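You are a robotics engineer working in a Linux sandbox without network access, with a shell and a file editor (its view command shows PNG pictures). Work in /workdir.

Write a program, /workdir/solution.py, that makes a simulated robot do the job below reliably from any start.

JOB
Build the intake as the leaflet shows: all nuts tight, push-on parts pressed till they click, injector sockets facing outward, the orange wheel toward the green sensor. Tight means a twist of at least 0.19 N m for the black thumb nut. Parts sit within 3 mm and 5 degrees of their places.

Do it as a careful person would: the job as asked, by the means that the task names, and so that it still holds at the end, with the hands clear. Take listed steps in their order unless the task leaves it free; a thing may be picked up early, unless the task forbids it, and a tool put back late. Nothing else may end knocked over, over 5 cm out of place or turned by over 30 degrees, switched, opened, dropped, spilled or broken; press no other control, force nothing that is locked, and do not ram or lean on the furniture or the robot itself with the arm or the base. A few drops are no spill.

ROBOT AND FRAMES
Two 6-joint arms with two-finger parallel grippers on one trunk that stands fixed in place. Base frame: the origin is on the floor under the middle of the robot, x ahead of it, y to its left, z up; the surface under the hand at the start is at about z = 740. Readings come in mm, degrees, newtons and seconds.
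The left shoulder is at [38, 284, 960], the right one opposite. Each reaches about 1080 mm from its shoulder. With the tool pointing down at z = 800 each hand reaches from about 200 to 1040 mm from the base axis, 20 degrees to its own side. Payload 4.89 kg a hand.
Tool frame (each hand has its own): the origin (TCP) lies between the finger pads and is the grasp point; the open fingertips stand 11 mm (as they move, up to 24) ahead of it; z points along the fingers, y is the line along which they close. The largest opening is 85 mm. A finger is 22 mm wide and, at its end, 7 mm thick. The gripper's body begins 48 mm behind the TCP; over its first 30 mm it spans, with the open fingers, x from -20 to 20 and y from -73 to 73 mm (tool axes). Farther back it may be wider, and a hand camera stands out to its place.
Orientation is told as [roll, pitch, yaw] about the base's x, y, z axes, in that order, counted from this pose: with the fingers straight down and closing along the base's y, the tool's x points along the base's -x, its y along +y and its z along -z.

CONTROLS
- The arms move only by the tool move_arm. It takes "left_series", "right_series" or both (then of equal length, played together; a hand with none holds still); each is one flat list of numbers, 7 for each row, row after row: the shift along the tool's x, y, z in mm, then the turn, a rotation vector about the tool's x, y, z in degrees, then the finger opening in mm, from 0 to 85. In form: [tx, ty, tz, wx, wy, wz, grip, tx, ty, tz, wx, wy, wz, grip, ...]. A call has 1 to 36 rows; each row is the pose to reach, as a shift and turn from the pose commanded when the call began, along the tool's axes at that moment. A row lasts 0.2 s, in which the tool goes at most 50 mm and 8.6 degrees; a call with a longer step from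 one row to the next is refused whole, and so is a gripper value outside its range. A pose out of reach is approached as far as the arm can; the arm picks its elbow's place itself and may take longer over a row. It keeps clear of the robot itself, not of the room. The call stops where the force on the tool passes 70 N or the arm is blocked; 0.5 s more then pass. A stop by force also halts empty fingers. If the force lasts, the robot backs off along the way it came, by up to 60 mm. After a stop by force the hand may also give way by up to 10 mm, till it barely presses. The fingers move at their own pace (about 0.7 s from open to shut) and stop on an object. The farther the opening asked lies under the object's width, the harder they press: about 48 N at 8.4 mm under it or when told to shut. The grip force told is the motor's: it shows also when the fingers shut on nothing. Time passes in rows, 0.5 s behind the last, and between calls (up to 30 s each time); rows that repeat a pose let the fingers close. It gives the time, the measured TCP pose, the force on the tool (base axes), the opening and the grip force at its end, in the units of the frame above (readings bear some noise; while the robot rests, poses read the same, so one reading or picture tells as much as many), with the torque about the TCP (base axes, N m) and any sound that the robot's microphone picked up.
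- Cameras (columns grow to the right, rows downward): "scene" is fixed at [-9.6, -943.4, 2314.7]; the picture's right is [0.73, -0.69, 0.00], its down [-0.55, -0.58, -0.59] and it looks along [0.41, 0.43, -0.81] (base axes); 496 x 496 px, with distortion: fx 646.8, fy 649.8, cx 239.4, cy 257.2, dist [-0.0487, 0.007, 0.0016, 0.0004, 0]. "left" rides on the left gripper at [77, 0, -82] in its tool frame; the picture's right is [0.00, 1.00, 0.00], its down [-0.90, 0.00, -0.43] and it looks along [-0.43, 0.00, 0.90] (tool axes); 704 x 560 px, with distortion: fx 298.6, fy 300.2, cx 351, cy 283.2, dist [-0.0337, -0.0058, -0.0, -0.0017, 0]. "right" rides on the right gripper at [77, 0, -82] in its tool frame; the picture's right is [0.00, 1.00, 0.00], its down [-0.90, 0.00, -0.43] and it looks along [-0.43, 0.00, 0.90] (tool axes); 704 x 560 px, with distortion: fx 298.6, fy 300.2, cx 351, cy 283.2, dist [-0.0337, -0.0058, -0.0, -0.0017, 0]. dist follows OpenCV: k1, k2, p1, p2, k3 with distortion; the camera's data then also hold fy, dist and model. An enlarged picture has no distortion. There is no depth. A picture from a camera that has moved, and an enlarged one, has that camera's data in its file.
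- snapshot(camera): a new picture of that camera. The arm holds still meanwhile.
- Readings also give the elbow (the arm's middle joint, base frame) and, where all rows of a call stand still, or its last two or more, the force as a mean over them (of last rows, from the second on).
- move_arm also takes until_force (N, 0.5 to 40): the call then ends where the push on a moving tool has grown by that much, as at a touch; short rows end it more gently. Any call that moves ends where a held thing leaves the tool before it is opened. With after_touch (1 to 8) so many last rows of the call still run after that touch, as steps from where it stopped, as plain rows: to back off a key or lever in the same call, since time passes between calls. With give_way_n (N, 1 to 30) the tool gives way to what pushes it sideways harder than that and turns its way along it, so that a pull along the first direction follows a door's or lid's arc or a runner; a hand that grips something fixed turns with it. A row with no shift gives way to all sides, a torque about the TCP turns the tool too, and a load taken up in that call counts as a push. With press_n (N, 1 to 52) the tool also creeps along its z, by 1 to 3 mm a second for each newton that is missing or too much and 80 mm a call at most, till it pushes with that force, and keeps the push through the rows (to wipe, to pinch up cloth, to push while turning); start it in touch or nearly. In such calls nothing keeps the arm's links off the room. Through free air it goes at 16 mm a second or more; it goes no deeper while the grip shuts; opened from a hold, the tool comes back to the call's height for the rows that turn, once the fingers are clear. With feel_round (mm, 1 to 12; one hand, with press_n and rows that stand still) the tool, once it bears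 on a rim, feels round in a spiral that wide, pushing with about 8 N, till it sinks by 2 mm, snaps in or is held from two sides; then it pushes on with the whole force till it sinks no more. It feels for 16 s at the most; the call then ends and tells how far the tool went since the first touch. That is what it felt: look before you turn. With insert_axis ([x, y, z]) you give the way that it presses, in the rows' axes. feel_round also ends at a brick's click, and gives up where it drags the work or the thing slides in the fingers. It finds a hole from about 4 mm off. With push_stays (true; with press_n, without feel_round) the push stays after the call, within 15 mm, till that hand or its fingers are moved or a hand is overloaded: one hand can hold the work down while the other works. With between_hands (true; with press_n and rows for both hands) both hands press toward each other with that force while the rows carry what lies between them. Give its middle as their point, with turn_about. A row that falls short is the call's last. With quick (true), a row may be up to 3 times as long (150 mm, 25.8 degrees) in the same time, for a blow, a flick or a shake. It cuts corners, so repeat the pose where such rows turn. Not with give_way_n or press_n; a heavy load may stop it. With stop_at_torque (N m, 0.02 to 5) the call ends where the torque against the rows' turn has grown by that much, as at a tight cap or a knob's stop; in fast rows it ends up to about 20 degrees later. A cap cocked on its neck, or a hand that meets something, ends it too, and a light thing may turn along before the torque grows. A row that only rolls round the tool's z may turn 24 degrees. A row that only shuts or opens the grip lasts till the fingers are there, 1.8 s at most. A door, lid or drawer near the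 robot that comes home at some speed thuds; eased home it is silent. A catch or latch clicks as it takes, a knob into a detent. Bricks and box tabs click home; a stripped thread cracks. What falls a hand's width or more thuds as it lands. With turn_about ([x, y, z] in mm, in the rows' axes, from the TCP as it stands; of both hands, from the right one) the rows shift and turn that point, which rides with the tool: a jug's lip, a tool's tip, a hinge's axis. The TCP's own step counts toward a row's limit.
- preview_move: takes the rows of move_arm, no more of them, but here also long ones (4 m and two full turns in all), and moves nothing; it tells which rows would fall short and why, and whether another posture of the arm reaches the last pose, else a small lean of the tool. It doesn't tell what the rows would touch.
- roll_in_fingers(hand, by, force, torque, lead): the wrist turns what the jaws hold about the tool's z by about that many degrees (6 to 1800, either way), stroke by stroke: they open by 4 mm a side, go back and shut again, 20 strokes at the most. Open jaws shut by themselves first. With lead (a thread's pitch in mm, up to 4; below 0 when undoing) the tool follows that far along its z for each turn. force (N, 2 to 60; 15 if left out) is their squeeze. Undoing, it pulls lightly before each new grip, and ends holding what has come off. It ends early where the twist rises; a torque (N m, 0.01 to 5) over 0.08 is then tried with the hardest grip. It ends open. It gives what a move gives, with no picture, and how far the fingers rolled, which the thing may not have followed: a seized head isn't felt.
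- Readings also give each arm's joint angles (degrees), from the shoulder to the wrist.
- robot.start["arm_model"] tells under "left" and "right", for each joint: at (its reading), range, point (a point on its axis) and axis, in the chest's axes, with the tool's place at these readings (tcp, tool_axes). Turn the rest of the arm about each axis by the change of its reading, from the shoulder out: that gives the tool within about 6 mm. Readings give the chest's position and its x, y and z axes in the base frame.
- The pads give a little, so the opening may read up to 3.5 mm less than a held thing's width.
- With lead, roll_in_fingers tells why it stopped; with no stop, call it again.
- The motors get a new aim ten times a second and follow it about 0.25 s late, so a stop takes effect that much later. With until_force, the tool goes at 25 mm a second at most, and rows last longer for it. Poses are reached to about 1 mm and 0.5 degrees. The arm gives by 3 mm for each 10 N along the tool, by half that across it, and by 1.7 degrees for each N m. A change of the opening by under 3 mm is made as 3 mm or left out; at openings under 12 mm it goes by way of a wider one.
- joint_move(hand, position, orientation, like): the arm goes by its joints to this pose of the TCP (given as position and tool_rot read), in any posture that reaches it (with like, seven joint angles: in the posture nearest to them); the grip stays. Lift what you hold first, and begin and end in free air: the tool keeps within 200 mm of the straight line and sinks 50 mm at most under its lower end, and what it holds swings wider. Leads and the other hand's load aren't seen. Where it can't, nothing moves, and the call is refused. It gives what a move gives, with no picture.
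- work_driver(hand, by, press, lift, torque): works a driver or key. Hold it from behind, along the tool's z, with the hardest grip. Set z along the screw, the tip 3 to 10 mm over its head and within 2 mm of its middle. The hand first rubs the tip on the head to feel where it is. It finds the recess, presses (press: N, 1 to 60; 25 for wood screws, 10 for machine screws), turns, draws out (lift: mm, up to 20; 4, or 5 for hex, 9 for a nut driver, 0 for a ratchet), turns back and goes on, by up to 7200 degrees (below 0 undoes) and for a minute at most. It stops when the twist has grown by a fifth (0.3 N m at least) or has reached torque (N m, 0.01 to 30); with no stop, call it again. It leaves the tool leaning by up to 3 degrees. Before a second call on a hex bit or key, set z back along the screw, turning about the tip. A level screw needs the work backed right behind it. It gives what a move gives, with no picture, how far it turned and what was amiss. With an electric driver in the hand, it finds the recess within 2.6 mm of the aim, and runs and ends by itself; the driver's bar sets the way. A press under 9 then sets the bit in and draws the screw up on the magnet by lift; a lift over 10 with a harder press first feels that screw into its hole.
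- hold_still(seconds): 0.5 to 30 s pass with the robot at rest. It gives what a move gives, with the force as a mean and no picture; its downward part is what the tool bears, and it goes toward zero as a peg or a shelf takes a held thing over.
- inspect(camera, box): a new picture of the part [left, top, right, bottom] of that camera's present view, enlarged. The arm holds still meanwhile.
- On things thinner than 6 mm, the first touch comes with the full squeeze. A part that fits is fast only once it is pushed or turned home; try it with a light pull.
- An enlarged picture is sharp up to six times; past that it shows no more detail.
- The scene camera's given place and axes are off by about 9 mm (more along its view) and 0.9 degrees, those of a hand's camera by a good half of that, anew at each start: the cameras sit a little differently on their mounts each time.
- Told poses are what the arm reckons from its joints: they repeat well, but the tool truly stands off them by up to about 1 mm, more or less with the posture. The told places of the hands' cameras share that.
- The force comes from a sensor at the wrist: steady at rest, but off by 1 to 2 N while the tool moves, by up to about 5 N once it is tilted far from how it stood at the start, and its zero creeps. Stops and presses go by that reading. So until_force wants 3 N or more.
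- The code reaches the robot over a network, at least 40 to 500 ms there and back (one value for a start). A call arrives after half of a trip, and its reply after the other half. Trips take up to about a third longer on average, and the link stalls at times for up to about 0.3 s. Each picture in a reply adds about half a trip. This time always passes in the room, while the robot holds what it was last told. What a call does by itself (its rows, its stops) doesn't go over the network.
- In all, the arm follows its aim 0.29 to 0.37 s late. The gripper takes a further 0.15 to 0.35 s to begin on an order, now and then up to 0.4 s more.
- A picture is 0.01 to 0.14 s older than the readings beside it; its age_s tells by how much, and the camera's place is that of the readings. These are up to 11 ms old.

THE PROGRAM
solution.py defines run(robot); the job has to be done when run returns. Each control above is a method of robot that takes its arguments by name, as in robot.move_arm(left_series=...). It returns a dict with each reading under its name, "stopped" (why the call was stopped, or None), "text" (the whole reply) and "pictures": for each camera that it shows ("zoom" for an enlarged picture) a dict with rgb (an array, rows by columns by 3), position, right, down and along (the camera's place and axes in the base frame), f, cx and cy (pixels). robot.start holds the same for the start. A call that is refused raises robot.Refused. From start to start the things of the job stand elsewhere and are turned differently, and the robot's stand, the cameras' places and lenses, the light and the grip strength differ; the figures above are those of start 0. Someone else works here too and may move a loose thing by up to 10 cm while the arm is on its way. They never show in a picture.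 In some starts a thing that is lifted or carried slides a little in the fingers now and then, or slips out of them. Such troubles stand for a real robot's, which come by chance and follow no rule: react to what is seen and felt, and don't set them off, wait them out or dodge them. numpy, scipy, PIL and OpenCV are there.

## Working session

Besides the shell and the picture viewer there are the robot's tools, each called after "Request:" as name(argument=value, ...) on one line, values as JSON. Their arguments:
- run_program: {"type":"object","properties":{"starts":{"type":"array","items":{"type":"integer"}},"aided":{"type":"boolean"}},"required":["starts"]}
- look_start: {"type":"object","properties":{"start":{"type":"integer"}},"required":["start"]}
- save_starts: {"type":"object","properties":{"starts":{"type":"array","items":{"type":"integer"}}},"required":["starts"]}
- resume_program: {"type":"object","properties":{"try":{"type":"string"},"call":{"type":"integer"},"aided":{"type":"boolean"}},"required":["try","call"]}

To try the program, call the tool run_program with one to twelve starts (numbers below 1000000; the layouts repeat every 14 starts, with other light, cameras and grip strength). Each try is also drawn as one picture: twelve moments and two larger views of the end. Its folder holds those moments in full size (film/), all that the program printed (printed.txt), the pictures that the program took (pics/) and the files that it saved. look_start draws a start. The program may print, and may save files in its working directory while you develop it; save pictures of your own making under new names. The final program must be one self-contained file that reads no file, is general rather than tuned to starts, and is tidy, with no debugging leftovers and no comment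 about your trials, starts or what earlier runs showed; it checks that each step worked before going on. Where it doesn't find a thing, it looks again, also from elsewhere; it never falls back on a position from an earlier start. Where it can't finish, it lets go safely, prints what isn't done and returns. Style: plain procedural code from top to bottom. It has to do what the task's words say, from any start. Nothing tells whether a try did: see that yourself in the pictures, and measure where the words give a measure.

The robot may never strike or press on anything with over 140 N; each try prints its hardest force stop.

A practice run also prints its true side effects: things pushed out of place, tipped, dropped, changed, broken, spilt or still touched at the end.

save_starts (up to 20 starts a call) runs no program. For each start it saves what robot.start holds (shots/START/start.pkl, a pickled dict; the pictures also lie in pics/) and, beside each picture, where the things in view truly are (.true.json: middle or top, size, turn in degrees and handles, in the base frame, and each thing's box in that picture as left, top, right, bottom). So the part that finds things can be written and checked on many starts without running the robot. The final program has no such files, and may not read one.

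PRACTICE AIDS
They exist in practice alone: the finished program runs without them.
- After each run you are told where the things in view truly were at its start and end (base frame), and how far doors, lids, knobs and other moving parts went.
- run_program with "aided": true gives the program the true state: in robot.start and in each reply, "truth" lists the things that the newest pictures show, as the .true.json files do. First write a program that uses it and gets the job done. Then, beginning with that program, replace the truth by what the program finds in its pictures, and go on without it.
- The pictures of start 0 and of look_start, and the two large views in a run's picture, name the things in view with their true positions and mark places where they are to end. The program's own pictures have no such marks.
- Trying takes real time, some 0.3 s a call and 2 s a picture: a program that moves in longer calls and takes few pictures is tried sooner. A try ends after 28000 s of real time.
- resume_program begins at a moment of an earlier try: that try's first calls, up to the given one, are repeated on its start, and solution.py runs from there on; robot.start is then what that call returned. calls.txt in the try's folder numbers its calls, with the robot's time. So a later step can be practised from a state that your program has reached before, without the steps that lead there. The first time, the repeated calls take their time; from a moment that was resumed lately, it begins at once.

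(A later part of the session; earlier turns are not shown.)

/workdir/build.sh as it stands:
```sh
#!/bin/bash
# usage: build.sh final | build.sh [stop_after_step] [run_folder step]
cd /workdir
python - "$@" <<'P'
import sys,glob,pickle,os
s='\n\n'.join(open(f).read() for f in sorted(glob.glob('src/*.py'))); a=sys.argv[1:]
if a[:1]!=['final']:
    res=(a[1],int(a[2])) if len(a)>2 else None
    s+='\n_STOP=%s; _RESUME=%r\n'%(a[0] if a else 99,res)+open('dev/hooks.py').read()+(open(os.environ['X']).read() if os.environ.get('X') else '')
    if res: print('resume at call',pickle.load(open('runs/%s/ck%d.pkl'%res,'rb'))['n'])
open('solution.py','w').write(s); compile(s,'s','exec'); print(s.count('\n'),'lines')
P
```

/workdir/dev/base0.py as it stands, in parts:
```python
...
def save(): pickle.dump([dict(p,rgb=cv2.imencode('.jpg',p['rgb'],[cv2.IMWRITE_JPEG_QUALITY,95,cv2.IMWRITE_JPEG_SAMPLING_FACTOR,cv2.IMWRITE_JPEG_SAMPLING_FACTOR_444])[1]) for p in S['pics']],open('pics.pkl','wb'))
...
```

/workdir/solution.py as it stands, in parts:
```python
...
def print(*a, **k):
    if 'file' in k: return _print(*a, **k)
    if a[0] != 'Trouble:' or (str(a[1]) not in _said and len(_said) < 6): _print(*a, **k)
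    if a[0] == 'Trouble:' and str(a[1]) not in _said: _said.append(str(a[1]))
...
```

```bash
cd /workdir && ./build.sh final && md5sum solution.py && grep -v "fit \|route_for\|-> leg\|look_at_held\|grip \|PRESS\| press \|line_up\| \. " runs/049_start96/log.txt | sed 's/  */ /g' | cut -c1-170 | head -110
```

```text
2183 lines
72ceb6ef312131704ca8bc41e7516dfc  solution.py
 432 0.0 PLANTED nut [663.2 -99.3 747.5]
 432 0.0 === STEP 13 nut cpu 1
 432 0.0 examine nut[663. -99. 748.] None
 436 1437.1 search nut [436] 1 -0.22(0.05)@668,-101,748/0
 436 1437.1 search nut [435] 1 -0.11(0.15)@670,-103,748/0
 439 1441.1 search nut [436, 439] 1 -0.21(0.06)@669,-102,748/0
 439 1441.1 search nut [438] 5 0.55(0.34)@643,-13,752/91 0.28(0.24)@639,-22,752/90 0.10(0.21)@643,-11,748/0 -0.09(0.17)@645,-7,752/90 -0.13(0.14)@669,-99,748/0
 439 1441.1 -> False
 439 1441.1 lose nut[663. -99. 748.]
 439 1441.1 TROUBLE the nut is not where it seemed to be
 439 1441.1 === STEP 13 nut cpu 8
 439 1441.1 look_for nut
 439 1441.1 look_round nut[663. -99. 748.] 0
 446 1464.2 search nut [444, 446] 0 
 446 1464.2 search nut [444, 446] 1 -0.13(0.14)@671,-94,748/0
 446 1464.2 check_doubtful nut ((-0.13,0.14,[671.4 -94.3 740. ]l180))
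 465 1506.7 search nut [461, 463, 465] 5 1.38(0.64)@824,-17,752/89 1.30(0.63)@822,-17,748/0 1.26(0.55)@824,-16,752/92 1.16(0.47)@822,-17,752/90 0.85(0.48)@822,-26,752/89
 466 1513.4 examine nut[824. -17. 752.] leg[right w23 (4, 2.5, 1) last=False cost6.2]
 469 1518.9 search nut [469] 10 1.52(0.80)@822,-16,748/0 1.27(0.47)@823,-16,748/180 1.19(0.46)@824,-16,752/89 1.18(0.44)@821,-14,752/91 1.18(0.43)@823,-14,752/90
 469 1518.9 -> True
 469 1518.9 come_over nut[822. -16. 748.] leg[right w23 (4, 2.5, 1) last=False cost6.8]
 471 1525.3 pick_up nut[822. -16. 748.] leg[right w23 (4, 2.5, 1) last=False cost6.8]
 471 1525.3 grasp right nut[822. -16. 748.] [825.2 -15.8 772. ]l7 23.20
 474 1532.8 put_down right [ 690. -460. 740.]l180 6
 483 1553.7 examine nut[ 690. -460. 748.] leg[right w23 (6, 4, 0) last=True cost3.5]
 486 1556.3 search nut [486] 10 1.53(0.74)@690,-460,748/0 1.51(0.74)@690,-460,748/0 1.29(0.46)@692,-460,752/90 1.25(0.45)@692,-462,752/90 1.19(0.46)@692,-461,748/180
 486 1556.3 -> True
 486 1556.3 come_over nut[ 690. -460. 748.] leg[right w23 (6, 4, 0) last=True cost3.5]
 488 1561.9 pick_up nut[ 690. -460. 747.] leg[right w23 (6, 4, 0) last=True cost3.5]
 488 1561.9 grasp right nut[ 690. -460. 747.] [ 690. -460.2 767.7]l0 23.20
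 491 1569.3 insert right base[723. -69. 786.] [ -16. -168. 66.]l180 6
 494 1573.8 start_thread right [ 742.7 -237.5 834.3]l0
 499 1587.2 -> True
 499 1587.2 tighten right nut[ 741. -237. 818.] [ 742.5 -237.7 805.6]l180
 500 1590.1 nearest_hold right nut[ 741. -237. 818.] [ 741.3 -237.4 805.6]l180 <itertools.compress object at 8
 500 1590.1 -> [ 0. 0. 27.7]l0
 502 1654.7 REPLY roll_in_fingers {'fingers rolled': 910.0, 'strokes': 6}
 503 1717.2 REPLY roll_in_fingers {'fingers rolled': 900.0, 'strokes': 6}
 504 1741.6 REPLY roll_in_fingers {'stopped': 'the twist at the wrist rose to the torque asked for', 'fingers rolled': 82.0, 'strokes': 3}
 505 1743.5 is_seated nut[ 743. -238. 813.] [ 742.5 -237.7 805.6]l180 right
 506 1743.5 -> True
 506 1743.5 PLANTED grey sensor [820.2 -21.3 750.4]
 506 1743.5 === STEP 14 grey sensor cpu 19
 506 1743.5 examine grey sensor[820. -21. 750.] leg[right w25 (4, 2.5, 1) last=False cost8.4]
 510 1758.0 search grey sensor [510] 1 -0.26(0.10)@821,-23,750/92
 510 1758.0 search grey sensor [509] 1 -0.03(0.16)@824,-24,750/92
 514 1767.3 search grey sensor [510, 514] 1 -0.28(0.09)@822,-24,750/92
 514 1767.3 search grey sensor [513] 1 -0.10(0.15)@815,-23,750/92
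 514 1767.3 -> False
 514 1767.3 lose grey sensor[820. -21. 750.]
 514 1767.3 TROUBLE the grey sensor is not where it seemed to be
 514 1767.3 === STEP 14 grey sensor cpu 24
 514 1767.3 look_for grey sensor
 514 1767.3 look_round grey sensor[820. -21. 750.] 0
 519 1781.6 search grey sensor [517, 519] 0 
 519 1781.6 search grey sensor [517, 519] 1 -0.00(0.19)@822,-24,750/93
 519 1781.6 check_doubtful grey sensor ((-0.00,0.19,[830.6 -14.5 751. ]l87))
 537 1822.2 search grey sensor [533, 535, 537] 5 1.00(0.56)@493,-316,750/93 0.70(0.40)@490,-316,754/92 0.57(0.37)@500,-307,754/92 0.21(0.11)@1153,165,754/92 0.20(0.12)@11
 538 1831.2 examine grey sensor[ 493. -316. 750.] leg[right w28 (6, 4, 0) last=False cost9.7]
 541 1836.2 search grey sensor [541] 7 1.43(0.67)@492,-314,750/89 1.39(0.60)@492,-314,750/93 0.82(0.28)@492,-316,754/90 0.80(0.30)@490,-311,750/90 0.75(0.33)@494,-317,753
 541 1836.2 -> True
 541 1836.2 come_over grey sensor[ 492. -314. 750.] leg[right w28 (6, 4, 0) last=False cost9.0]
 543 1841.4 pick_up grey sensor[ 492. -314. 750.] leg[right w28 (6, 4, 0) last=False cost9.0]
 543 1841.4 grasp right grey sensor[ 492. -314. 750.] [ 487.4 -325.2 763. ]l50 28
 546 1849.0 put_down right [ 690. -460. 740.]l180 6
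 556 1871.0 examine grey sensor[ 690. -460. 753.] leg[right w28 (6, 4, 0) last=True cost3.9]
 559 1874.0 search grey sensor [559] 6 1.69(0.90)@688,-459,753/0 1.63(0.88)@688,-459,753/0 0.92(0.31)@688,-458,753/0 0.91(0.42)@683,-460,753/134 0.78(0.35)@687,-462,753/0
 559 1874.0 -> True
 559 1874.0 come_over grey sensor[ 688. -459. 753.] leg[right w28 (6, 4, 0) last=True cost3.9]
 561 1878.5 pick_up grey sensor[ 687. -458. 752.] leg[right w28 (6, 4, 0) last=True cost3.9]
 561 1878.5 grasp right grey sensor[ 687. -458. 752.] [ 687.4 -458.2 767.3]l0 28
 564 1886.2 insert right cover[758. -69. 830.] [-0. 82. 45.]l180 6
 578 1913.3 is_seated grey sensor[758. 13. 859.] [758.2 12.9 846.2]l180 right
 579 1913.3 -> True
 579 1913.3 PLANTED green sensor [658.2 -9.3 749.3]
 579 1913.3 === STEP 15 green sensor cpu 36
 579 1913.3 examine green sensor[658. -9. 749.] None
 584 1931.9 search green sensor [584] 1 -0.24(0.03)@658,-9,749/94
 584 1931.9 search green sensor [583] 1 0.08(0.27)@657,-11,749/94
 588 1941.6 search green sensor [584, 588] 1 0.01(0.22)@659,-10,749/94
 588 1941.6 search green sensor [587] 1 -0.13(0.12)@656,-10,749/95
 588 1941.6 -> False
 588 1941.6 lose green sensor[658. -9. 749.]
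 588 1941.6 TROUBLE the green sensor is not where it seemed to be
 588 1941.6 === STEP 15 green sensor cpu 41
 588 1941.6 look_for green sensor
 588 1941.6 look_round green sensor[658. -9. 749.] 0
 595 1962.2 search green sensor [593, 595] 0 
 595 1962.2 search green sensor [593, 595] 1 0.02(0.23)@657,-8,749/95
 595 1962.2 check_doubtful green sensor ((0.02,0.23,[662.3 -19.5 750.6]l85))
 613 2001.9 search green sensor [609, 611, 613] 3 1.18(0.67)@804,-495,749/94 1.17(0.67)@804,-495,749/94 0.79(0.42)@802,-495,749/93
 614 2007.4 examine green sensor[ 804. -495. 749.] leg[right w18 (6, 4, 0) last=False cost11.0]
 617 2011.7 search green sensor [617] 2 1.60(0.87)@803,-494,749/94 1.59(0.87)@803,-494,749/94
 617 2011.7 -> True
 617 2011.7 come_over green sensor[ 803. -494. 749.] leg[right w18 (6, 4, 0) last=False cost11.0]
 619 2016.5 pick_up green sensor[ 803. -494. 749.] leg[right w18 (6, 4, 0) last=False cost11.0]
 619 2016.5 grasp right green sensor[ 803. -494. 749.] [ 800.9 -478.2 763.8]l42 18
 622 2024.0 put_down right [ 690. -460. 740.]l180 6
 630 2042.0 examine green sensor[ 690. -460. 753.] leg[right w18 (6, 4, 0) last=True cost3.6]
 633 2046.3 search green sensor [633] 2 1.64(0.91)@690,-460,753/0 1.64(0.90)@690,-460,753/0
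 633 2046.3 -> True
 633 2046.3 come_over green sensor[ 690. -460. 753.] leg[right w18 (6, 4, 0) last=True cost3.6]
 635 2050.5 pick_up green sensor[ 690. -460. 753.] leg[right w18 (6, 4, 0) last=True cost3.6]
 635 2050.5 grasp right green sensor[ 690. -460. 753.] [ 689.9 -459.7 773.8]l0 18
 638 2058.2 insert right cover[758. -69. 830.] [ 0. -82. 45.]l180 6
 653 2085.4 is_seated green sensor[ 758. -151. 860.] [ 758.4 -151.3 846.2]l180 right
 654 2085.4 -> True
 654 2085.4 === STEP 16 restrictor cpu 49
 654 2085.4 END cpu 49 rss 194
```

```bash
cd /workdir && cp solution.py data/final_050.py && md5sum solution.py && awk '{ if (length($0)>m) m=length($0) } END {print "longest line", m}' solution.py && grep -c "DEV HOOKS\|pickle\|open(" solution.py; (python -m pyflakes solution.py 2>/dev/null || echo "no pyflakes") | head
```

```text
72ceb6ef312131704ca8bc41e7516dfc  solution.py
longest line 130
0
no pyflakes
```

Request:
run_program(starts=[108,109,110,111,112,113,114,115,116,117,118,119])

```text
start 108: the program ran to its end; ended at 2157 s after 736 calls; force stops 0; side effects: none; picture: runs/050_start108/film.png
truly, at the start (base frame, mm): red fuel rail middle [700.0, 248.0, 754.0], turned 178.0 degrees; carbon plenum cover middle [669.0, -57.0, 769.0], turned -91.0 degrees; short silver trumpet middle [950.0, -24.0, 758.0], turned 126.0 degrees; long blue trumpet middle [1007.0, -300.0, 767.0], turned 52.0 degrees; long blue trumpet middle [757.0, -334.0, 767.0], turned 157.0 degrees; short silver trumpet middle [961.0, -170.0, 758.0], turned -92.0 degrees; fuel injector middle [906.0, 226.0, 748.0], turned 122.0 degrees; fuel injector middle [669.0, 175.0, 748.0], turned 20.0 degrees; fuel injector middle [986.0, 296.0, 748.0], turned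 95.0 degrees; fuel injector middle [650.0, 319.0, 748.0], turned -51.0 degrees; black thumb nut middle [785.0, 427.0, 747.0], turned 133.0 degrees; black thumb nut middle [636.0, 400.0, 747.0], turned -81.0 degrees; black thumb nut middle [898.0, 374.0, 747.0], turned 24.0 degrees; black thumb nut middle [709.0, 443.0, 747.0], turned -179.0 degrees; grey pressure sensor middle [801.0, -407.0, 750.0], turned -72.0 degrees; green temperature sensor middle [929.0, -288.0, 749.0], turned 166.0 degrees
truly, at the end (base frame, mm): red fuel rail middle [766.0, -28.0, 813.0], turned -90.0 degrees; carbon plenum cover middle [857.0, -20.0, 831.0], turned -90.0 degrees; fuel injector middle [775.0, -52.0, 782.0], turned -90.0 degrees; fuel injector middle [775.0, 12.0, 782.0], turned -90.0 degrees; fuel injector middle [775.0, -116.0, 782.0], turned -90.0 degrees; fuel injector middle [775.0, 76.0, 782.0], turned -89.0 degrees; black thumb nut middle [842.0, 148.0, 813.0], turned -176.0 degrees; black thumb nut middle [752.0, 44.0, 834.0], turned -25.0 degrees; black thumb nut middle [842.0, -188.0, 813.0], turned 19.0 degrees; black thumb nut middle [752.0, -84.0, 834.0], turned -128.0 degrees; grey pressure sensor middle [857.0, 62.0, 860.0], turned 90.0 degrees; green temperature sensor middle [857.0, -102.0, 860.0], turned -76.0 degrees; white restrictor middle [857.0, -20.0, 881.0], turned -98.0 degrees; throttle body middle [857.0, -25.0, 920.0], turned -89.0 degrees; red air filter middle [857.0, -20.0, 955.0], turned 27.0 degrees
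Trouble: the silver trumpet slipped out
The intake is built.

start 109: the program ran to its end; ended at 1919 s after 677 calls; force stops 0; side effects: none; picture: runs/050_start109/film.png
truly, at the start (base frame, mm): red fuel rail middle [605.0, 293.0, 754.0], turned -178.0 degrees; carbon plenum cover middle [429.0, 44.0, 769.0], turned -87.0 degrees; short silver trumpet middle [744.0, -63.0, 758.0], turned 179.0 degrees; long blue trumpet middle [485.0, -375.0, 767.0], turned 173.0 degrees; long blue trumpet middle [730.0, -248.0, 767.0], turned 106.0 degrees; short silver trumpet middle [786.0, -360.0, 758.0], turned 114.0 degrees; fuel injector middle [402.0, 316.0, 748.0], turned 71.0 degrees; fuel injector middle [583.0, 464.0, 748.0], turned 124.0 degrees; fuel injector middle [725.0, 142.0, 748.0], turned 178.0 degrees; fuel injector middle [689.0, 479.0, 748.0], turned 51.0 degrees; black thumb nut middle [525.0, 209.0, 747.0], turned 162.0 degrees; black thumb nut middle [391.0, 393.0, 747.0], turned 15.0 degrees; black thumb nut middle [860.0, 269.0, 747.0], turned 166.0 degrees; black thumb nut middle [500.0, 431.0, 747.0], turned 159.0 degrees; grey pressure sensor middle [517.0, 21.0, 750.0], turned -86.0 degrees; green temperature sensor middle [520.0, -89.0, 749.0], turned -33.0 degrees
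truly, at the end (base frame, mm): red fuel rail middle [566.0, 22.0, 813.0], turned -90.0 degrees; carbon plenum cover middle [658.0, 29.0, 831.0], turned -90.0 degrees; fuel injector middle [575.0, 126.0, 782.0], turned -90.0 degrees; fuel injector middle [575.0, 62.0, 782.0], turned -90.0 degrees; fuel injector middle [575.0, -66.0, 782.0], turned -90.0 degrees; fuel injector middle [575.0, -2.0, 782.0], turned -91.0 degrees; black thumb nut middle [642.0, -138.0, 813.0], turned -132.0 degrees; black thumb nut middle [552.0, 94.0, 834.0], turned 62.0 degrees; black thumb nut middle [642.0, 198.0, 813.0], turned -133.0 degrees; black thumb nut middle [552.0, -34.0, 834.0], turned -164.0 degrees; grey pressure sensor middle [658.0, 111.0, 860.0], turned 90.0 degrees; green temperature sensor middle [658.0, -53.0, 860.0], turned -176.0 degrees; white restrictor middle [658.0, 29.0, 881.0], turned -17.0 degrees; throttle body middle [658.0, 24.0, 920.0], turned -90.0 degrees; red air filter middle [658.0, 29.0, 955.0], turned -73.0 degrees; injector block middle [618.0, 375.0, 747.0], turned -90.0 degrees
Trouble: the grey sensor slipped out
The intake is built.

start 110: the program ran to its end; ended at 1993 s after 669 calls; force stops 0; side effects: none; picture: runs/050_start110/film.png
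truly, at the start (base frame, mm): red fuel rail middle [745.0, 148.0, 754.0], turned 5.0 degrees; carbon plenum cover middle [546.0, -70.0, 769.0], turned -90.0 degrees; short silver trumpet middle [872.0, -316.0, 758.0], turned -88.0 degrees; long blue trumpet middle [832.0, -109.0, 767.0], turned -161.0 degrees; long blue trumpet middle [719.0, -411.0, 767.0], turned 174.0 degrees; short silver trumpet middle [662.0, -487.0, 758.0], turned 120.0 degrees; fuel injector middle [463.0, 152.0, 748.0], turned 52.0 degrees; fuel injector middle [539.0, 176.0, 748.0], turned 167.0 degrees; fuel injector middle [666.0, 424.0, 748.0], turned -142.0 degrees; fuel injector middle [540.0, 295.0, 748.0], turned -138.0 degrees; black thumb nut middle [542.0, 238.0, 747.0], turned -51.0 degrees; black thumb nut middle [769.0, 359.0, 747.0], turned -57.0 degrees; black thumb nut middle [534.0, 389.0, 747.0], turned 157.0 degrees; grey pressure sensor middle [492.0, -315.0, 750.0], turned -23.0 degrees; green temperature sensor middle [803.0, -495.0, 749.0], turned 98.0 degrees; white restrictor middle [524.0, -464.0, 764.0], turned -105.0 degrees
truly, at the end (base frame, mm): red fuel rail middle [666.0, -78.0, 813.0], turned -90.0 degrees; carbon plenum cover middle [759.0, -70.0, 831.0], turned -90.0 degrees; fuel injector middle [675.0, 26.0, 782.0], turned -91.0 degrees; fuel injector middle [675.0, -102.0, 782.0], turned -90.0 degrees; fuel injector middle [675.0, -166.0, 782.0], turned -90.0 degrees; fuel injector middle [675.0, -38.0, 782.0], turned -91.0 degrees; black thumb nut middle [652.0, -134.0, 834.0], turned 9.0 degrees; black thumb nut middle [742.0, 98.0, 813.0], turned -38.0 degrees; black thumb nut middle [742.0, -238.0, 813.0], turned 178.0 degrees; black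 thumb nut middle [652.0, -6.0, 834.0], turned 142.0 degrees; grey pressure sensor middle [759.0, 12.0, 860.0], turned 90.0 degrees; green temperature sensor middle [759.0, -152.0, 860.0], turned -28.0 degrees; white restrictor middle [759.0, -70.0, 881.0], turned -159.0 degrees; throttle body middle [759.0, -75.0, 920.0], turned -89.0 degrees; red air filter middle [759.0, -70.0, 955.0], turned 104.0 degrees
Trouble: the nut slipped out
Trouble: the filter slipped out
The intake is built.

start 111: the program ran to its end; ended at 1890 s after 688 calls; force stops 0; side effects: none; picture: runs/050_start111/film.png
truly, at the start (base frame, mm): red fuel rail middle [731.0, -85.0, 754.0], turned 90.0 degrees; carbon plenum cover middle [627.0, -104.0, 769.0], turned -88.0 degrees; short silver trumpet middle [907.0, -344.0, 758.0], turned 4.0 degrees; long blue trumpet middle [950.0, -146.0, 767.0], turned 89.0 degrees; long blue trumpet middle [965.0, -432.0, 767.0], turned -146.0 degrees; short silver trumpet middle [702.0, -373.0, 758.0], turned -89.0 degrees; fuel injector middle [626.0, 199.0, 748.0], turned -87.0 degrees; fuel injector middle [724.0, 171.0, 748.0], turned -98.0 degrees; fuel injector middle [659.0, 259.0, 748.0], turned -126.0 degrees; fuel injector middle [955.0, 0.0, 748.0], turned -6.0 degrees; black thumb nut middle [924.0, 365.0, 747.0], turned 122.0 degrees; black thumb nut middle [705.0, 381.0, 747.0], turned 110.0 degrees; black thumb nut middle [697.0, 129.0, 747.0], turned 98.0 degrees; black thumb nut middle [652.0, 394.0, 747.0], turned 161.0 degrees; grey pressure sensor middle [938.0, -277.0, 750.0], turned -13.0 degrees; green temperature sensor middle [612.0, -452.0, 749.0], turned -89.0 degrees
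truly, at the end (base frame, mm): red fuel rail middle [767.0, -78.0, 813.0], turned -90.0 degrees; carbon plenum cover middle [858.0, -69.0, 831.0], turned -90.0 degrees; fuel injector middle [775.0, -38.0, 782.0], turned -90.0 degrees; fuel injector middle [775.0, -102.0, 782.0], turned -90.0 degrees; fuel injector middle [775.0, 26.0, 782.0], turned -89.0 degrees; fuel injector middle [775.0, -166.0, 782.0], turned -90.0 degrees; black thumb nut middle [842.0, -238.0, 813.0], turned 156.0 degrees; black thumb nut middle [842.0, 98.0, 813.0], turned 179.0 degrees; black thumb nut middle [752.0, -134.0, 834.0], turned 173.0 degrees; black thumb nut middle [752.0, -6.0, 834.0], turned -150.0 degrees; grey pressure sensor middle [858.0, 13.0, 860.0], turned 90.0 degrees; green temperature sensor middle [857.0, -151.0, 860.0], turned -67.0 degrees; white restrictor middle [857.0, -69.0, 881.0], turned -153.0 degrees; throttle body middle [857.0, -74.0, 920.0], turned -91.0 degrees; red air filter middle [857.0, -69.0, 955.0], turned -55.0 degrees
Trouble: the cover slipped out
The intake is built.

start 112: the program ran to its end; ended at 1970 s after 683 calls; force stops 0; side effects: none; picture: runs/050_start112/film.png
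truly, at the start (base frame, mm): red fuel rail middle [731.0, 72.0, 754.0], turned 174.0 degrees; carbon plenum cover middle [572.0, -169.0, 769.0], turned -86.0 degrees; short silver trumpet middle [592.0, -531.0, 758.0], turned -136.0 degrees; long blue trumpet middle [890.0, -217.0, 767.0], turned 80.0 degrees; long blue trumpet middle [785.0, -599.0, 767.0], turned 171.0 degrees; short silver trumpet middle [729.0, -381.0, 758.0], turned 158.0 degrees; fuel injector middle [807.0, 349.0, 748.0], turned 69.0 degrees; fuel injector middle [626.0, 191.0, 748.0], turned -109.0 degrees; fuel injector middle [948.0, 189.0, 748.0], turned -108.0 degrees; fuel injector middle [665.0, -113.0, 750.0], turned 148.0 degrees; black thumb nut middle [535.0, 140.0, 747.0], turned -81.0 degrees; black thumb nut middle [723.0, 295.0, 747.0], turned -29.0 degrees; black thumb nut middle [795.0, 252.0, 747.0], turned 17.0 degrees; black thumb nut middle [600.0, 318.0, 747.0], turned -80.0 degrees; grey pressure sensor middle [588.0, -404.0, 750.0], turned -29.0 degrees; green temperature sensor middle [736.0, -658.0, 749.0], turned 163.0 degrees
truly, at the end (base frame, mm): red fuel rail middle [716.0, -177.0, 813.0], turned -90.0 degrees; carbon plenum cover middle [808.0, -169.0, 831.0], turned -90.0 degrees; fuel injector middle [725.0, -202.0, 782.0], turned -90.0 degrees; fuel injector middle [725.0, -138.0, 782.0], turned -90.0 degrees; fuel injector middle [725.0, -74.0, 782.0], turned -88.0 degrees; fuel injector middle [725.0, -266.0, 782.0], turned -90.0 degrees; black thumb nut middle [702.0, -234.0, 834.0], turned -28.0 degrees; black thumb nut middle [792.0, -2.0, 813.0], turned 40.0 degrees; black thumb nut middle [792.0, -338.0, 813.0], turned 42.0 degrees; black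 thumb nut middle [702.0, -106.0, 834.0], turned -8.0 degrees; grey pressure sensor middle [808.0, -87.0, 860.0], turned 90.0 degrees; green temperature sensor middle [808.0, -251.0, 860.0], turned 74.0 degrees; white restrictor middle [808.0, -169.0, 881.0], turned -178.0 degrees; throttle body middle [808.0, -174.0, 920.0], turned -89.0 degrees; red air filter middle [808.0, -169.0, 955.0], turned -144.0 degrees
The intake is built.

start 113: the program ran to its end; ended at 1966 s after 668 calls; force stops 0; side effects: none; picture: runs/050_start113/film.png
truly, at the start (base frame, mm): red fuel rail middle [807.0, 74.0, 754.0], turned 7.0 degrees; carbon plenum cover middle [579.0, -253.0, 769.0], turned -93.0 degrees; short silver trumpet middle [639.0, -639.0, 758.0], turned -1.0 degrees; long blue trumpet middle [904.0, -343.0, 767.0], turned 126.0 degrees; long blue trumpet middle [1025.0, -577.0, 767.0], turned -97.0 degrees; short silver trumpet middle [770.0, -412.0, 758.0], turned -144.0 degrees; fuel injector middle [832.0, 239.0, 748.0], turned -79.0 degrees; fuel injector middle [893.0, -106.0, 748.0], turned 108.0 degrees; fuel injector middle [665.0, -65.0, 750.0], turned -164.0 degrees; fuel injector middle [1007.0, 222.0, 748.0], turned 37.0 degrees; black thumb nut middle [770.0, 263.0, 747.0], turned -112.0 degrees; black thumb nut middle [686.0, 362.0, 747.0], turned -89.0 degrees; black thumb nut middle [628.0, 168.0, 747.0], turned 79.0 degrees; black thumb nut middle [611.0, 80.0, 747.0], turned 31.0 degrees; grey pressure sensor middle [858.0, -567.0, 750.0], turned 47.0 degrees; green temperature sensor middle [534.0, -601.0, 749.0], turned 146.0 degrees
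truly, at the end (base frame, mm): red fuel rail middle [717.0, -178.0, 813.0], turned -90.0 degrees; carbon plenum cover middle [808.0, -170.0, 831.0], turned -90.0 degrees; fuel injector middle [725.0, -74.0, 782.0], turned -90.0 degrees; fuel injector middle [725.0, -266.0, 782.0], turned -89.0 degrees; fuel injector middle [725.0, -202.0, 782.0], turned -90.0 degrees; fuel injector middle [725.0, -138.0, 782.0], turned -88.0 degrees; black thumb nut middle [792.0, -338.0, 813.0], turned -66.0 degrees; black thumb nut middle [792.0, -2.0, 813.0], turned -42.0 degrees; black thumb nut middle [702.0, -234.0, 834.0], turned 118.0 degrees; black thumb nut middle [702.0, -106.0, 834.0], turned 92.0 degrees; grey pressure sensor middle [808.0, -88.0, 860.0], turned 90.0 degrees; green temperature sensor middle [808.0, -252.0, 860.0], turned 99.0 degrees; white restrictor middle [808.0, -170.0, 881.0], turned -167.0 degrees; throttle body middle [808.0, -175.0, 920.0], turned -89.0 degrees; red air filter middle [808.0, -170.0, 955.0], turned 99.0 degrees
The intake is built.

start 114: the program ran to its end; ended at 2116 s after 692 calls; force stops 0; side effects: none; picture: runs/050_start114/film.png
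truly, at the start (base frame, mm): red fuel rail middle [830.0, 109.0, 754.0], turned -177.0 degrees; carbon plenum cover middle [717.0, -137.0, 769.0], turned -98.0 degrees; short silver trumpet middle [950.0, -711.0, 758.0], turned -126.0 degrees; long blue trumpet middle [890.0, -381.0, 767.0], turned 132.0 degrees; long blue trumpet middle [762.0, -397.0, 767.0], turned -117.0 degrees; short silver trumpet middle [923.0, -605.0, 758.0], turned 108.0 degrees; fuel injector middle [653.0, 142.0, 748.0], turned -95.0 degrees; fuel injector middle [936.0, 250.0, 748.0], turned -84.0 degrees; fuel injector middle [798.0, 339.0, 748.0], turned 22.0 degrees; fuel injector middle [1010.0, -23.0, 748.0], turned 70.0 degrees; black thumb nut middle [830.0, 262.0, 747.0], turned -84.0 degrees; black thumb nut middle [677.0, 216.0, 747.0], turned 42.0 degrees; black thumb nut middle [614.0, -101.0, 747.0], turned 147.0 degrees; black thumb nut middle [731.0, 207.0, 747.0], turned -161.0 degrees; grey pressure sensor middle [893.0, -484.0, 750.0], turned 30.0 degrees; green temperature sensor middle [852.0, -549.0, 749.0], turned 35.0 degrees
truly, at the end (base frame, mm): red fuel rail middle [816.0, -178.0, 813.0], turned -90.0 degrees; carbon plenum cover middle [907.0, -170.0, 831.0], turned -90.0 degrees; fuel injector middle [825.0, -74.0, 782.0], turned -90.0 degrees; fuel injector middle [825.0, -202.0, 782.0], turned -91.0 degrees; fuel injector middle [825.0, -138.0, 782.0], turned -90.0 degrees; fuel injector middle [825.0, -266.0, 782.0], turned -90.0 degrees; black thumb nut middle [892.0, -338.0, 813.0], turned -31.0 degrees; black thumb nut middle [802.0, -234.0, 834.0], turned 89.0 degrees; black thumb nut middle [802.0, -106.0, 834.0], turned -126.0 degrees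; black thumb nut middle [892.0, -2.0, 813.0], turned -50.0 degrees; grey pressure sensor middle [907.0, -88.0, 860.0], turned 90.0 degrees; green temperature sensor middle [907.0, -252.0, 860.0], turned -55.0 degrees; white restrictor middle [907.0, -170.0, 881.0], turned -70.0 degrees; throttle body middle [907.0, -175.0, 920.0], turned -89.0 degrees; red air filter middle [907.0, -170.0, 955.0], turned 118.0 degrees
The intake is built.

start 115: the program ran to its end; ended at 1849 s after 682 calls; force stops 0; side effects: none; picture: runs/050_start115/film.png
truly, at the start (base frame, mm): red fuel rail middle [724.0, 132.0, 754.0], turned 165.0 degrees; carbon plenum cover middle [549.0, -146.0, 769.0], turned -84.0 degrees; short silver trumpet middle [754.0, -648.0, 758.0], turned -88.0 degrees; long blue trumpet middle [840.0, -415.0, 767.0], turned 134.0 degrees; long blue trumpet middle [559.0, -555.0, 767.0], turned 72.0 degrees; short silver trumpet middle [599.0, -374.0, 758.0], turned -88.0 degrees; fuel injector middle [949.0, 273.0, 748.0], turned -52.0 degrees; fuel injector middle [545.0, 339.0, 748.0], turned -159.0 degrees; fuel injector middle [783.0, 365.0, 748.0], turned 90.0 degrees; fuel injector middle [795.0, 295.0, 748.0], turned 101.0 degrees; black thumb nut middle [509.0, 83.0, 747.0], turned -38.0 degrees; black thumb nut middle [720.0, 311.0, 747.0], turned -149.0 degrees; black thumb nut middle [530.0, 216.0, 747.0], turned -175.0 degrees; black thumb nut middle [491.0, 286.0, 747.0], turned 134.0 degrees; grey pressure sensor middle [491.0, -432.0, 750.0], turned -132.0 degrees; green temperature sensor middle [676.0, -500.0, 749.0], turned -153.0 degrees
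truly, at the end (base frame, mm): red fuel rail middle [666.0, -127.0, 813.0], turned -90.0 degrees; carbon plenum cover middle [757.0, -120.0, 831.0], turned -90.0 degrees; fuel injector middle [675.0, -24.0, 782.0], turned -90.0 degrees; fuel injector middle [675.0, -88.0, 782.0], turned -91.0 degrees; fuel injector middle [675.0, -152.0, 782.0], turned -91.0 degrees; fuel injector middle [675.0, -216.0, 782.0], turned -90.0 degrees; black thumb nut middle [652.0, -184.0, 834.0], turned 16.0 degrees; black thumb nut middle [742.0, -288.0, 813.0], turned -117.0 degrees; black thumb nut middle [742.0, 48.0, 813.0], turned -110.0 degrees; black thumb nut middle [652.0, -56.0, 834.0], turned -134.0 degrees; grey pressure sensor middle [757.0, -38.0, 860.0], turned 90.0 degrees; green temperature sensor middle [757.0, -202.0, 860.0], turned 91.0 degrees; white restrictor middle [757.0, -120.0, 881.0], turned 27.0 degrees; throttle body middle [757.0, -125.0, 920.0], turned -89.0 degrees; red air filter middle [757.0, -120.0, 955.0], turned -101.0 degrees
The intake is built.

start 116: the program ran to its end; ended at 1791 s after 649 calls; force stops 0; side effects: none; picture: runs/050_start116/film.png
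truly, at the start (base frame, mm): red fuel rail middle [665.0, 239.0, 754.0], turned 180.0 degrees; carbon plenum cover middle [546.0, -20.0, 769.0], turned -90.0 degrees; short silver trumpet middle [850.0, -310.0, 758.0], turned 95.0 degrees; long blue trumpet middle [844.0, -95.0, 767.0], turned -133.0 degrees; long blue trumpet middle [815.0, -430.0, 767.0], turned -79.0 degrees; short silver trumpet middle [588.0, -426.0, 758.0], turned 172.0 degrees; fuel injector middle [464.0, 291.0, 748.0], turned -66.0 degrees; fuel injector middle [564.0, 490.0, 748.0], turned 125.0 degrees; fuel injector middle [842.0, 459.0, 748.0], turned -105.0 degrees; fuel injector middle [902.0, 274.0, 748.0], turned -133.0 degrees; black thumb nut middle [512.0, 227.0, 747.0], turned -7.0 degrees; black thumb nut middle [687.0, 182.0, 747.0], turned 176.0 degrees; black thumb nut middle [550.0, 318.0, 747.0], turned -110.0 degrees; black thumb nut middle [718.0, 427.0, 747.0], turned 19.0 degrees; grey pressure sensor middle [609.0, -270.0, 750.0], turned 26.0 degrees; green temperature sensor middle [611.0, -319.0, 749.0], turned -155.0 degrees
truly, at the end (base frame, mm): red fuel rail middle [666.0, -28.0, 813.0], turned -90.0 degrees; carbon plenum cover middle [759.0, -19.0, 831.0], turned -90.0 degrees; fuel injector middle [675.0, 76.0, 782.0], turned -90.0 degrees; fuel injector middle [675.0, 12.0, 782.0], turned -89.0 degrees; fuel injector middle [675.0, -52.0, 782.0], turned -90.0 degrees; fuel injector middle [675.0, -116.0, 782.0], turned -90.0 degrees; black thumb nut middle [652.0, 44.0, 834.0], turned 64.0 degrees; black thumb nut middle [742.0, -188.0, 813.0], turned -91.0 degrees; black thumb nut middle [652.0, -84.0, 834.0], turned -55.0 degrees; black thumb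 nut middle [742.0, 148.0, 813.0], turned 79.0 degrees; grey pressure sensor middle [759.0, 63.0, 860.0], turned 90.0 degrees; green temperature sensor middle [758.0, -101.0, 860.0], turned -77.0 degrees; white restrictor middle [759.0, -19.0, 881.0], turned -155.0 degrees; throttle body middle [759.0, -24.0, 920.0], turned -89.0 degrees; red air filter middle [759.0, -19.0, 955.0], turned -167.0 degrees
The intake is built.

start 117: the program ran to its end; ended at 2156 s after 762 calls; force stops 0; side effects: none; picture: runs/050_start117/film.png
truly, at the start (base frame, mm): red fuel rail middle [665.0, 389.0, 754.0], turned 180.0 degrees; carbon plenum cover middle [532.0, 142.0, 769.0], turned -92.0 degrees; short silver trumpet middle [859.0, -109.0, 758.0], turned -91.0 degrees; long blue trumpet middle [875.0, 67.0, 767.0], turned -77.0 degrees; long blue trumpet middle [590.0, -375.0, 767.0], turned -86.0 degrees; short silver trumpet middle [712.0, -269.0, 758.0], turned -71.0 degrees; fuel injector middle [569.0, 467.0, 748.0], turned 60.0 degrees; fuel injector middle [834.0, 179.0, 748.0], turned -35.0 degrees; fuel injector middle [819.0, 336.0, 748.0], turned 13.0 degrees; fuel injector middle [579.0, 563.0, 748.0], turned 149.0 degrees; black thumb nut middle [854.0, 258.0, 747.0], turned 141.0 degrees; black thumb nut middle [616.0, 251.0, 747.0], turned 113.0 degrees; black thumb nut middle [624.0, 141.0, 747.0], turned 143.0 degrees; black thumb nut middle [846.0, 563.0, 747.0], turned -167.0 degrees; grey pressure sensor middle [605.0, -275.0, 750.0], turned -44.0 degrees; green temperature sensor middle [540.0, -144.0, 749.0], turned 61.0 degrees
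truly, at the end (base frame, mm): red fuel rail middle [666.0, 122.0, 813.0], turned -90.0 degrees; carbon plenum cover middle [758.0, 130.0, 831.0], turned -90.0 degrees; fuel injector middle [675.0, 34.0, 782.0], turned -89.0 degrees; fuel injector middle [675.0, 98.0, 782.0], turned -90.0 degrees; fuel injector middle [675.0, 162.0, 782.0], turned -89.0 degrees; fuel injector middle [675.0, 226.0, 782.0], turned -90.0 degrees; black thumb nut middle [742.0, 298.0, 813.0], turned -97.0 degrees; black thumb nut middle [652.0, 194.0, 834.0], turned -171.0 degrees; black thumb nut middle [742.0, -38.0, 813.0], turned -110.0 degrees; black thumb nut middle [652.0, 66.0, 834.0], turned -97.0 degrees; grey pressure sensor middle [758.0, 212.0, 860.0], turned -90.0 degrees; green temperature sensor middle [758.0, 48.0, 860.0], turned -176.0 degrees; white restrictor middle [758.0, 130.0, 881.0], turned -18.0 degrees; throttle body middle [758.0, 125.0, 920.0], turned -89.0 degrees; red air filter middle [758.0, 130.0, 955.0], turned 69.0 degrees; injector block middle [718.0, 475.0, 747.0], turned -90.0 degrees
Trouble: the injector has swung too far in the fingers
Trouble: the silver trumpet slipped out
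Trouble: the silver trumpet slipped out
Trouble: the green sensor slipped out
The intake is built.

start 118: the program ran to its end; ended at 1862 s after 652 calls; force stops 0; side effects: none; picture: runs/050_start118/film.png
truly, at the start (base frame, mm): red fuel rail middle [799.0, 106.0, 754.0], turned 176.0 degrees; carbon plenum cover middle [678.0, -137.0, 769.0], turned -86.0 degrees; short silver trumpet middle [952.0, -291.0, 758.0], turned 26.0 degrees; long blue trumpet middle [953.0, -507.0, 767.0], turned 28.0 degrees; long blue trumpet middle [729.0, -378.0, 767.0], turned -138.0 degrees; short silver trumpet middle [821.0, -395.0, 758.0], turned 97.0 degrees; fuel injector middle [618.0, 329.0, 748.0], turned 46.0 degrees; fuel injector middle [891.0, 328.0, 748.0], turned 124.0 degrees; fuel injector middle [790.0, 259.0, 748.0], turned -103.0 degrees; fuel injector middle [828.0, 31.0, 750.0], turned 18.0 degrees; black thumb nut middle [643.0, 186.0, 747.0], turned -84.0 degrees; black thumb nut middle [631.0, 92.0, 747.0], turned -52.0 degrees; black thumb nut middle [1049.0, 125.0, 747.0], turned -153.0 degrees; black thumb nut middle [711.0, 293.0, 747.0], turned 71.0 degrees; grey pressure sensor middle [756.0, -493.0, 750.0], turned -38.0 degrees; green temperature sensor middle [809.0, -486.0, 749.0], turned -134.0 degrees
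truly, at the end (base frame, mm): red fuel rail middle [766.0, -178.0, 813.0], turned -90.0 degrees; carbon plenum cover middle [858.0, -171.0, 831.0], turned -90.0 degrees; fuel injector middle [775.0, -138.0, 782.0], turned -89.0 degrees; fuel injector middle [775.0, -74.0, 782.0], turned -90.0 degrees; fuel injector middle [775.0, -202.0, 782.0], turned -91.0 degrees; fuel injector middle [775.0, -266.0, 782.0], turned -89.0 degrees; black thumb nut middle [752.0, -234.0, 834.0], turned -32.0 degrees; black thumb nut middle [752.0, -106.0, 834.0], turned 4.0 degrees; black thumb nut middle [842.0, -338.0, 813.0], turned -103.0 degrees; black thumb nut middle [842.0, -2.0, 813.0], turned 139.0 degrees; grey pressure sensor middle [858.0, -89.0, 860.0], turned -90.0 degrees; green temperature sensor middle [858.0, -253.0, 860.0], turned -61.0 degrees; white restrictor middle [858.0, -170.0, 881.0], turned -35.0 degrees; throttle body middle [858.0, -175.0, 920.0], turned -90.0 degrees; red air filter middle [858.0, -170.0, 955.0], turned 167.0 degrees
The intake is built.

start 119: the program ran to its end; ended at 1879 s after 728 calls; force stops 0; side effects: none; picture: runs/050_start119/film.png
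truly, at the start (base frame, mm): red fuel rail middle [691.0, 416.0, 754.0], turned -31.0 degrees; carbon plenum cover middle [603.0, -36.0, 769.0], turned 91.0 degrees; short silver trumpet middle [603.0, -525.0, 758.0], turned -98.0 degrees; long blue trumpet middle [682.0, -485.0, 767.0], turned 63.0 degrees; long blue trumpet middle [795.0, -578.0, 767.0], turned 139.0 degrees; short silver trumpet middle [712.0, -310.0, 758.0], turned -6.0 degrees; fuel injector middle [877.0, 59.0, 748.0], turned 173.0 degrees; fuel injector middle [927.0, 132.0, 748.0], turned 61.0 degrees; fuel injector middle [525.0, 317.0, 748.0], turned 35.0 degrees; fuel injector middle [848.0, 132.0, 748.0], turned -96.0 degrees; black thumb nut middle [730.0, 204.0, 747.0], turned 23.0 degrees; black thumb nut middle [646.0, 199.0, 747.0], turned 86.0 degrees; black thumb nut middle [959.0, 193.0, 747.0], turned 175.0 degrees; black thumb nut middle [591.0, 287.0, 747.0], turned 170.0 degrees; grey pressure sensor middle [853.0, -390.0, 750.0], turned 16.0 degrees; green temperature sensor middle [539.0, -296.0, 749.0], turned -76.0 degrees
truly, at the end (base frame, mm): red fuel rail middle [716.0, -77.0, 813.0], turned -90.0 degrees; carbon plenum cover middle [808.0, -70.0, 831.0], turned -90.0 degrees; fuel injector middle [725.0, -166.0, 782.0], turned -90.0 degrees; fuel injector middle [725.0, -38.0, 782.0], turned -90.0 degrees; fuel injector middle [725.0, 26.0, 782.0], turned -90.0 degrees; fuel injector middle [725.0, -102.0, 782.0], turned -90.0 degrees; black thumb nut middle [792.0, 98.0, 813.0], turned 92.0 degrees; black thumb nut middle [702.0, -134.0, 834.0], turned 138.0 degrees; black thumb nut middle [792.0, -238.0, 813.0], turned -129.0 degrees; black thumb nut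 middle [702.0, -6.0, 834.0], turned -101.0 degrees; grey pressure sensor middle [808.0, 12.0, 860.0], turned 90.0 degrees; green temperature sensor middle [808.0, -152.0, 860.0], turned -159.0 degrees; white restrictor middle [808.0, -70.0, 881.0], turned -153.0 degrees; throttle body middle [808.0, -75.0, 920.0], turned -89.0 degrees; red air filter middle [808.0, -70.0, 955.0], turned 58.0 degrees
Trouble: the injector slipped out
Trouble: the throttle slipped out
The intake is built.
```

```bash
cd /workdir && md5sum solution.py data/final_050.py runs/050_start108/solution.py && ls runs/050_start111/film && python - <<'P'
import glob,os,json
import numpy as np
from PIL import Image,ImageDraw
n=lambda f:int(os.path.basename(f).split('_')[0])
runs=['050_start%d'%s for s in range(108,120)]
print(Image.open('runs/050_start111/film.png').size)
# the last wide picture taken while the cover is lined up, and the seat checks of the trumpets before it
for r in runs:
    calls=[l.split() for l in open('runs/%s/calls.txt'%r)]
    print(r,'roll calls',sum(c[3]=='roll_in_fingers' for c in calls))
P
```

```text
72ceb6ef312131704ca8bc41e7516dfc  solution.py
72ceb6ef312131704ca8bc41e7516dfc  data/final_050.py
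72ceb6ef312131704ca8bc41e7516dfc  runs/050_start108/solution.py
00_0s.png
01_38s.png
02_120s.png
03_169s.png
04_241s.png
05_336s.png
06_528s.png
07_891s.png
08_1161s.png
09_1407s.png
10_1661s.png
11_1890s.png
(1280, 1000)
050_start108 roll calls 12
050_start109 roll calls 12
050_start110 roll calls 12
050_start111 roll calls 12
050_start112 roll calls 13
050_start113 roll calls 12
050_start114 roll calls 12
050_start115 roll calls 12
050_start116 roll calls 12
050_start117 roll calls 12
050_start118 roll calls 12
050_start119 roll calls 12
```

View /workdir/runs/050_start111/film.png

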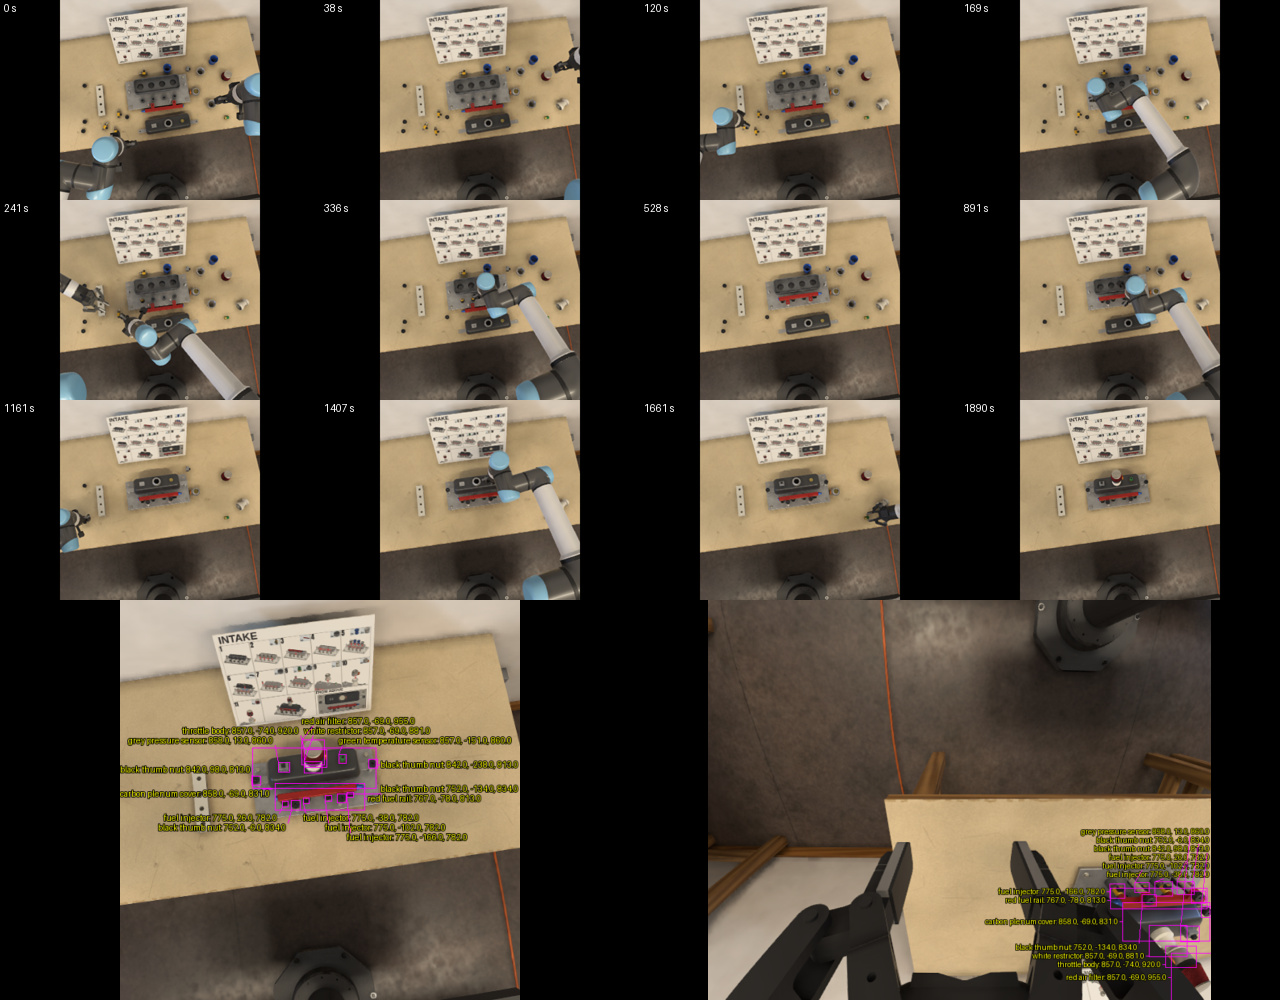

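```bash
cd /workdir && python - <<'P'
import glob,os,json
import numpy as np
from PIL import Image,ImageDraw
n=lambda f:int(os.path.basename(f).split('_')[0])
tiles=[]
for s in range(108,120):
    r='runs/050_start%d'%s
    calls=[l.split() for l in open(r+'/calls.txt')]
    fs=sorted(glob.glob(r+'/pics/*.png'),key=n)[3:]
    shots=[i for i,c in enumerate(calls) if c[3] in('snapshot','inspect')]; assert len(shots)==len(fs)
    rolls=[i for i,c in enumerate(calls) if c[3]=='roll_in_fingers']
    k=max(range(len(rolls)-1),key=lambda j:rolls[j+1]-rolls[j])
    part=[f for f,i in zip(fs,shots) if rolls[k]<i<rolls[k+1]]
    def blue(f):
        a=np.array(Image.open(f).convert('RGB')).astype(float)+2
        return ((a[...,2]>1.5*a[...,0])&(a[...,2]>35)).mean()
    wide=[f for f in part if 'zoom' not in f and blue(f)>0.004]
    for f in wide[-2:]:
        im=Image.open(f).convert('RGB').resize((320,254)).point(lambda v:int(255*(v/255)**.75)); d=ImageDraw.Draw(im); d.rectangle((0,0,110,12),fill='black'); d.text((2,0),'%d %s'%(s,os.path.basename(f)[:-4]),fill='yellow'); tiles.append(im)
S=Image.new('RGB',(6*320,4*254))
for i,t in enumerate(tiles): S.paste(t,((i%6)*320,(i//6)*254))
S.save('view/trumpets.png')
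P
```

```text
(no output)
```

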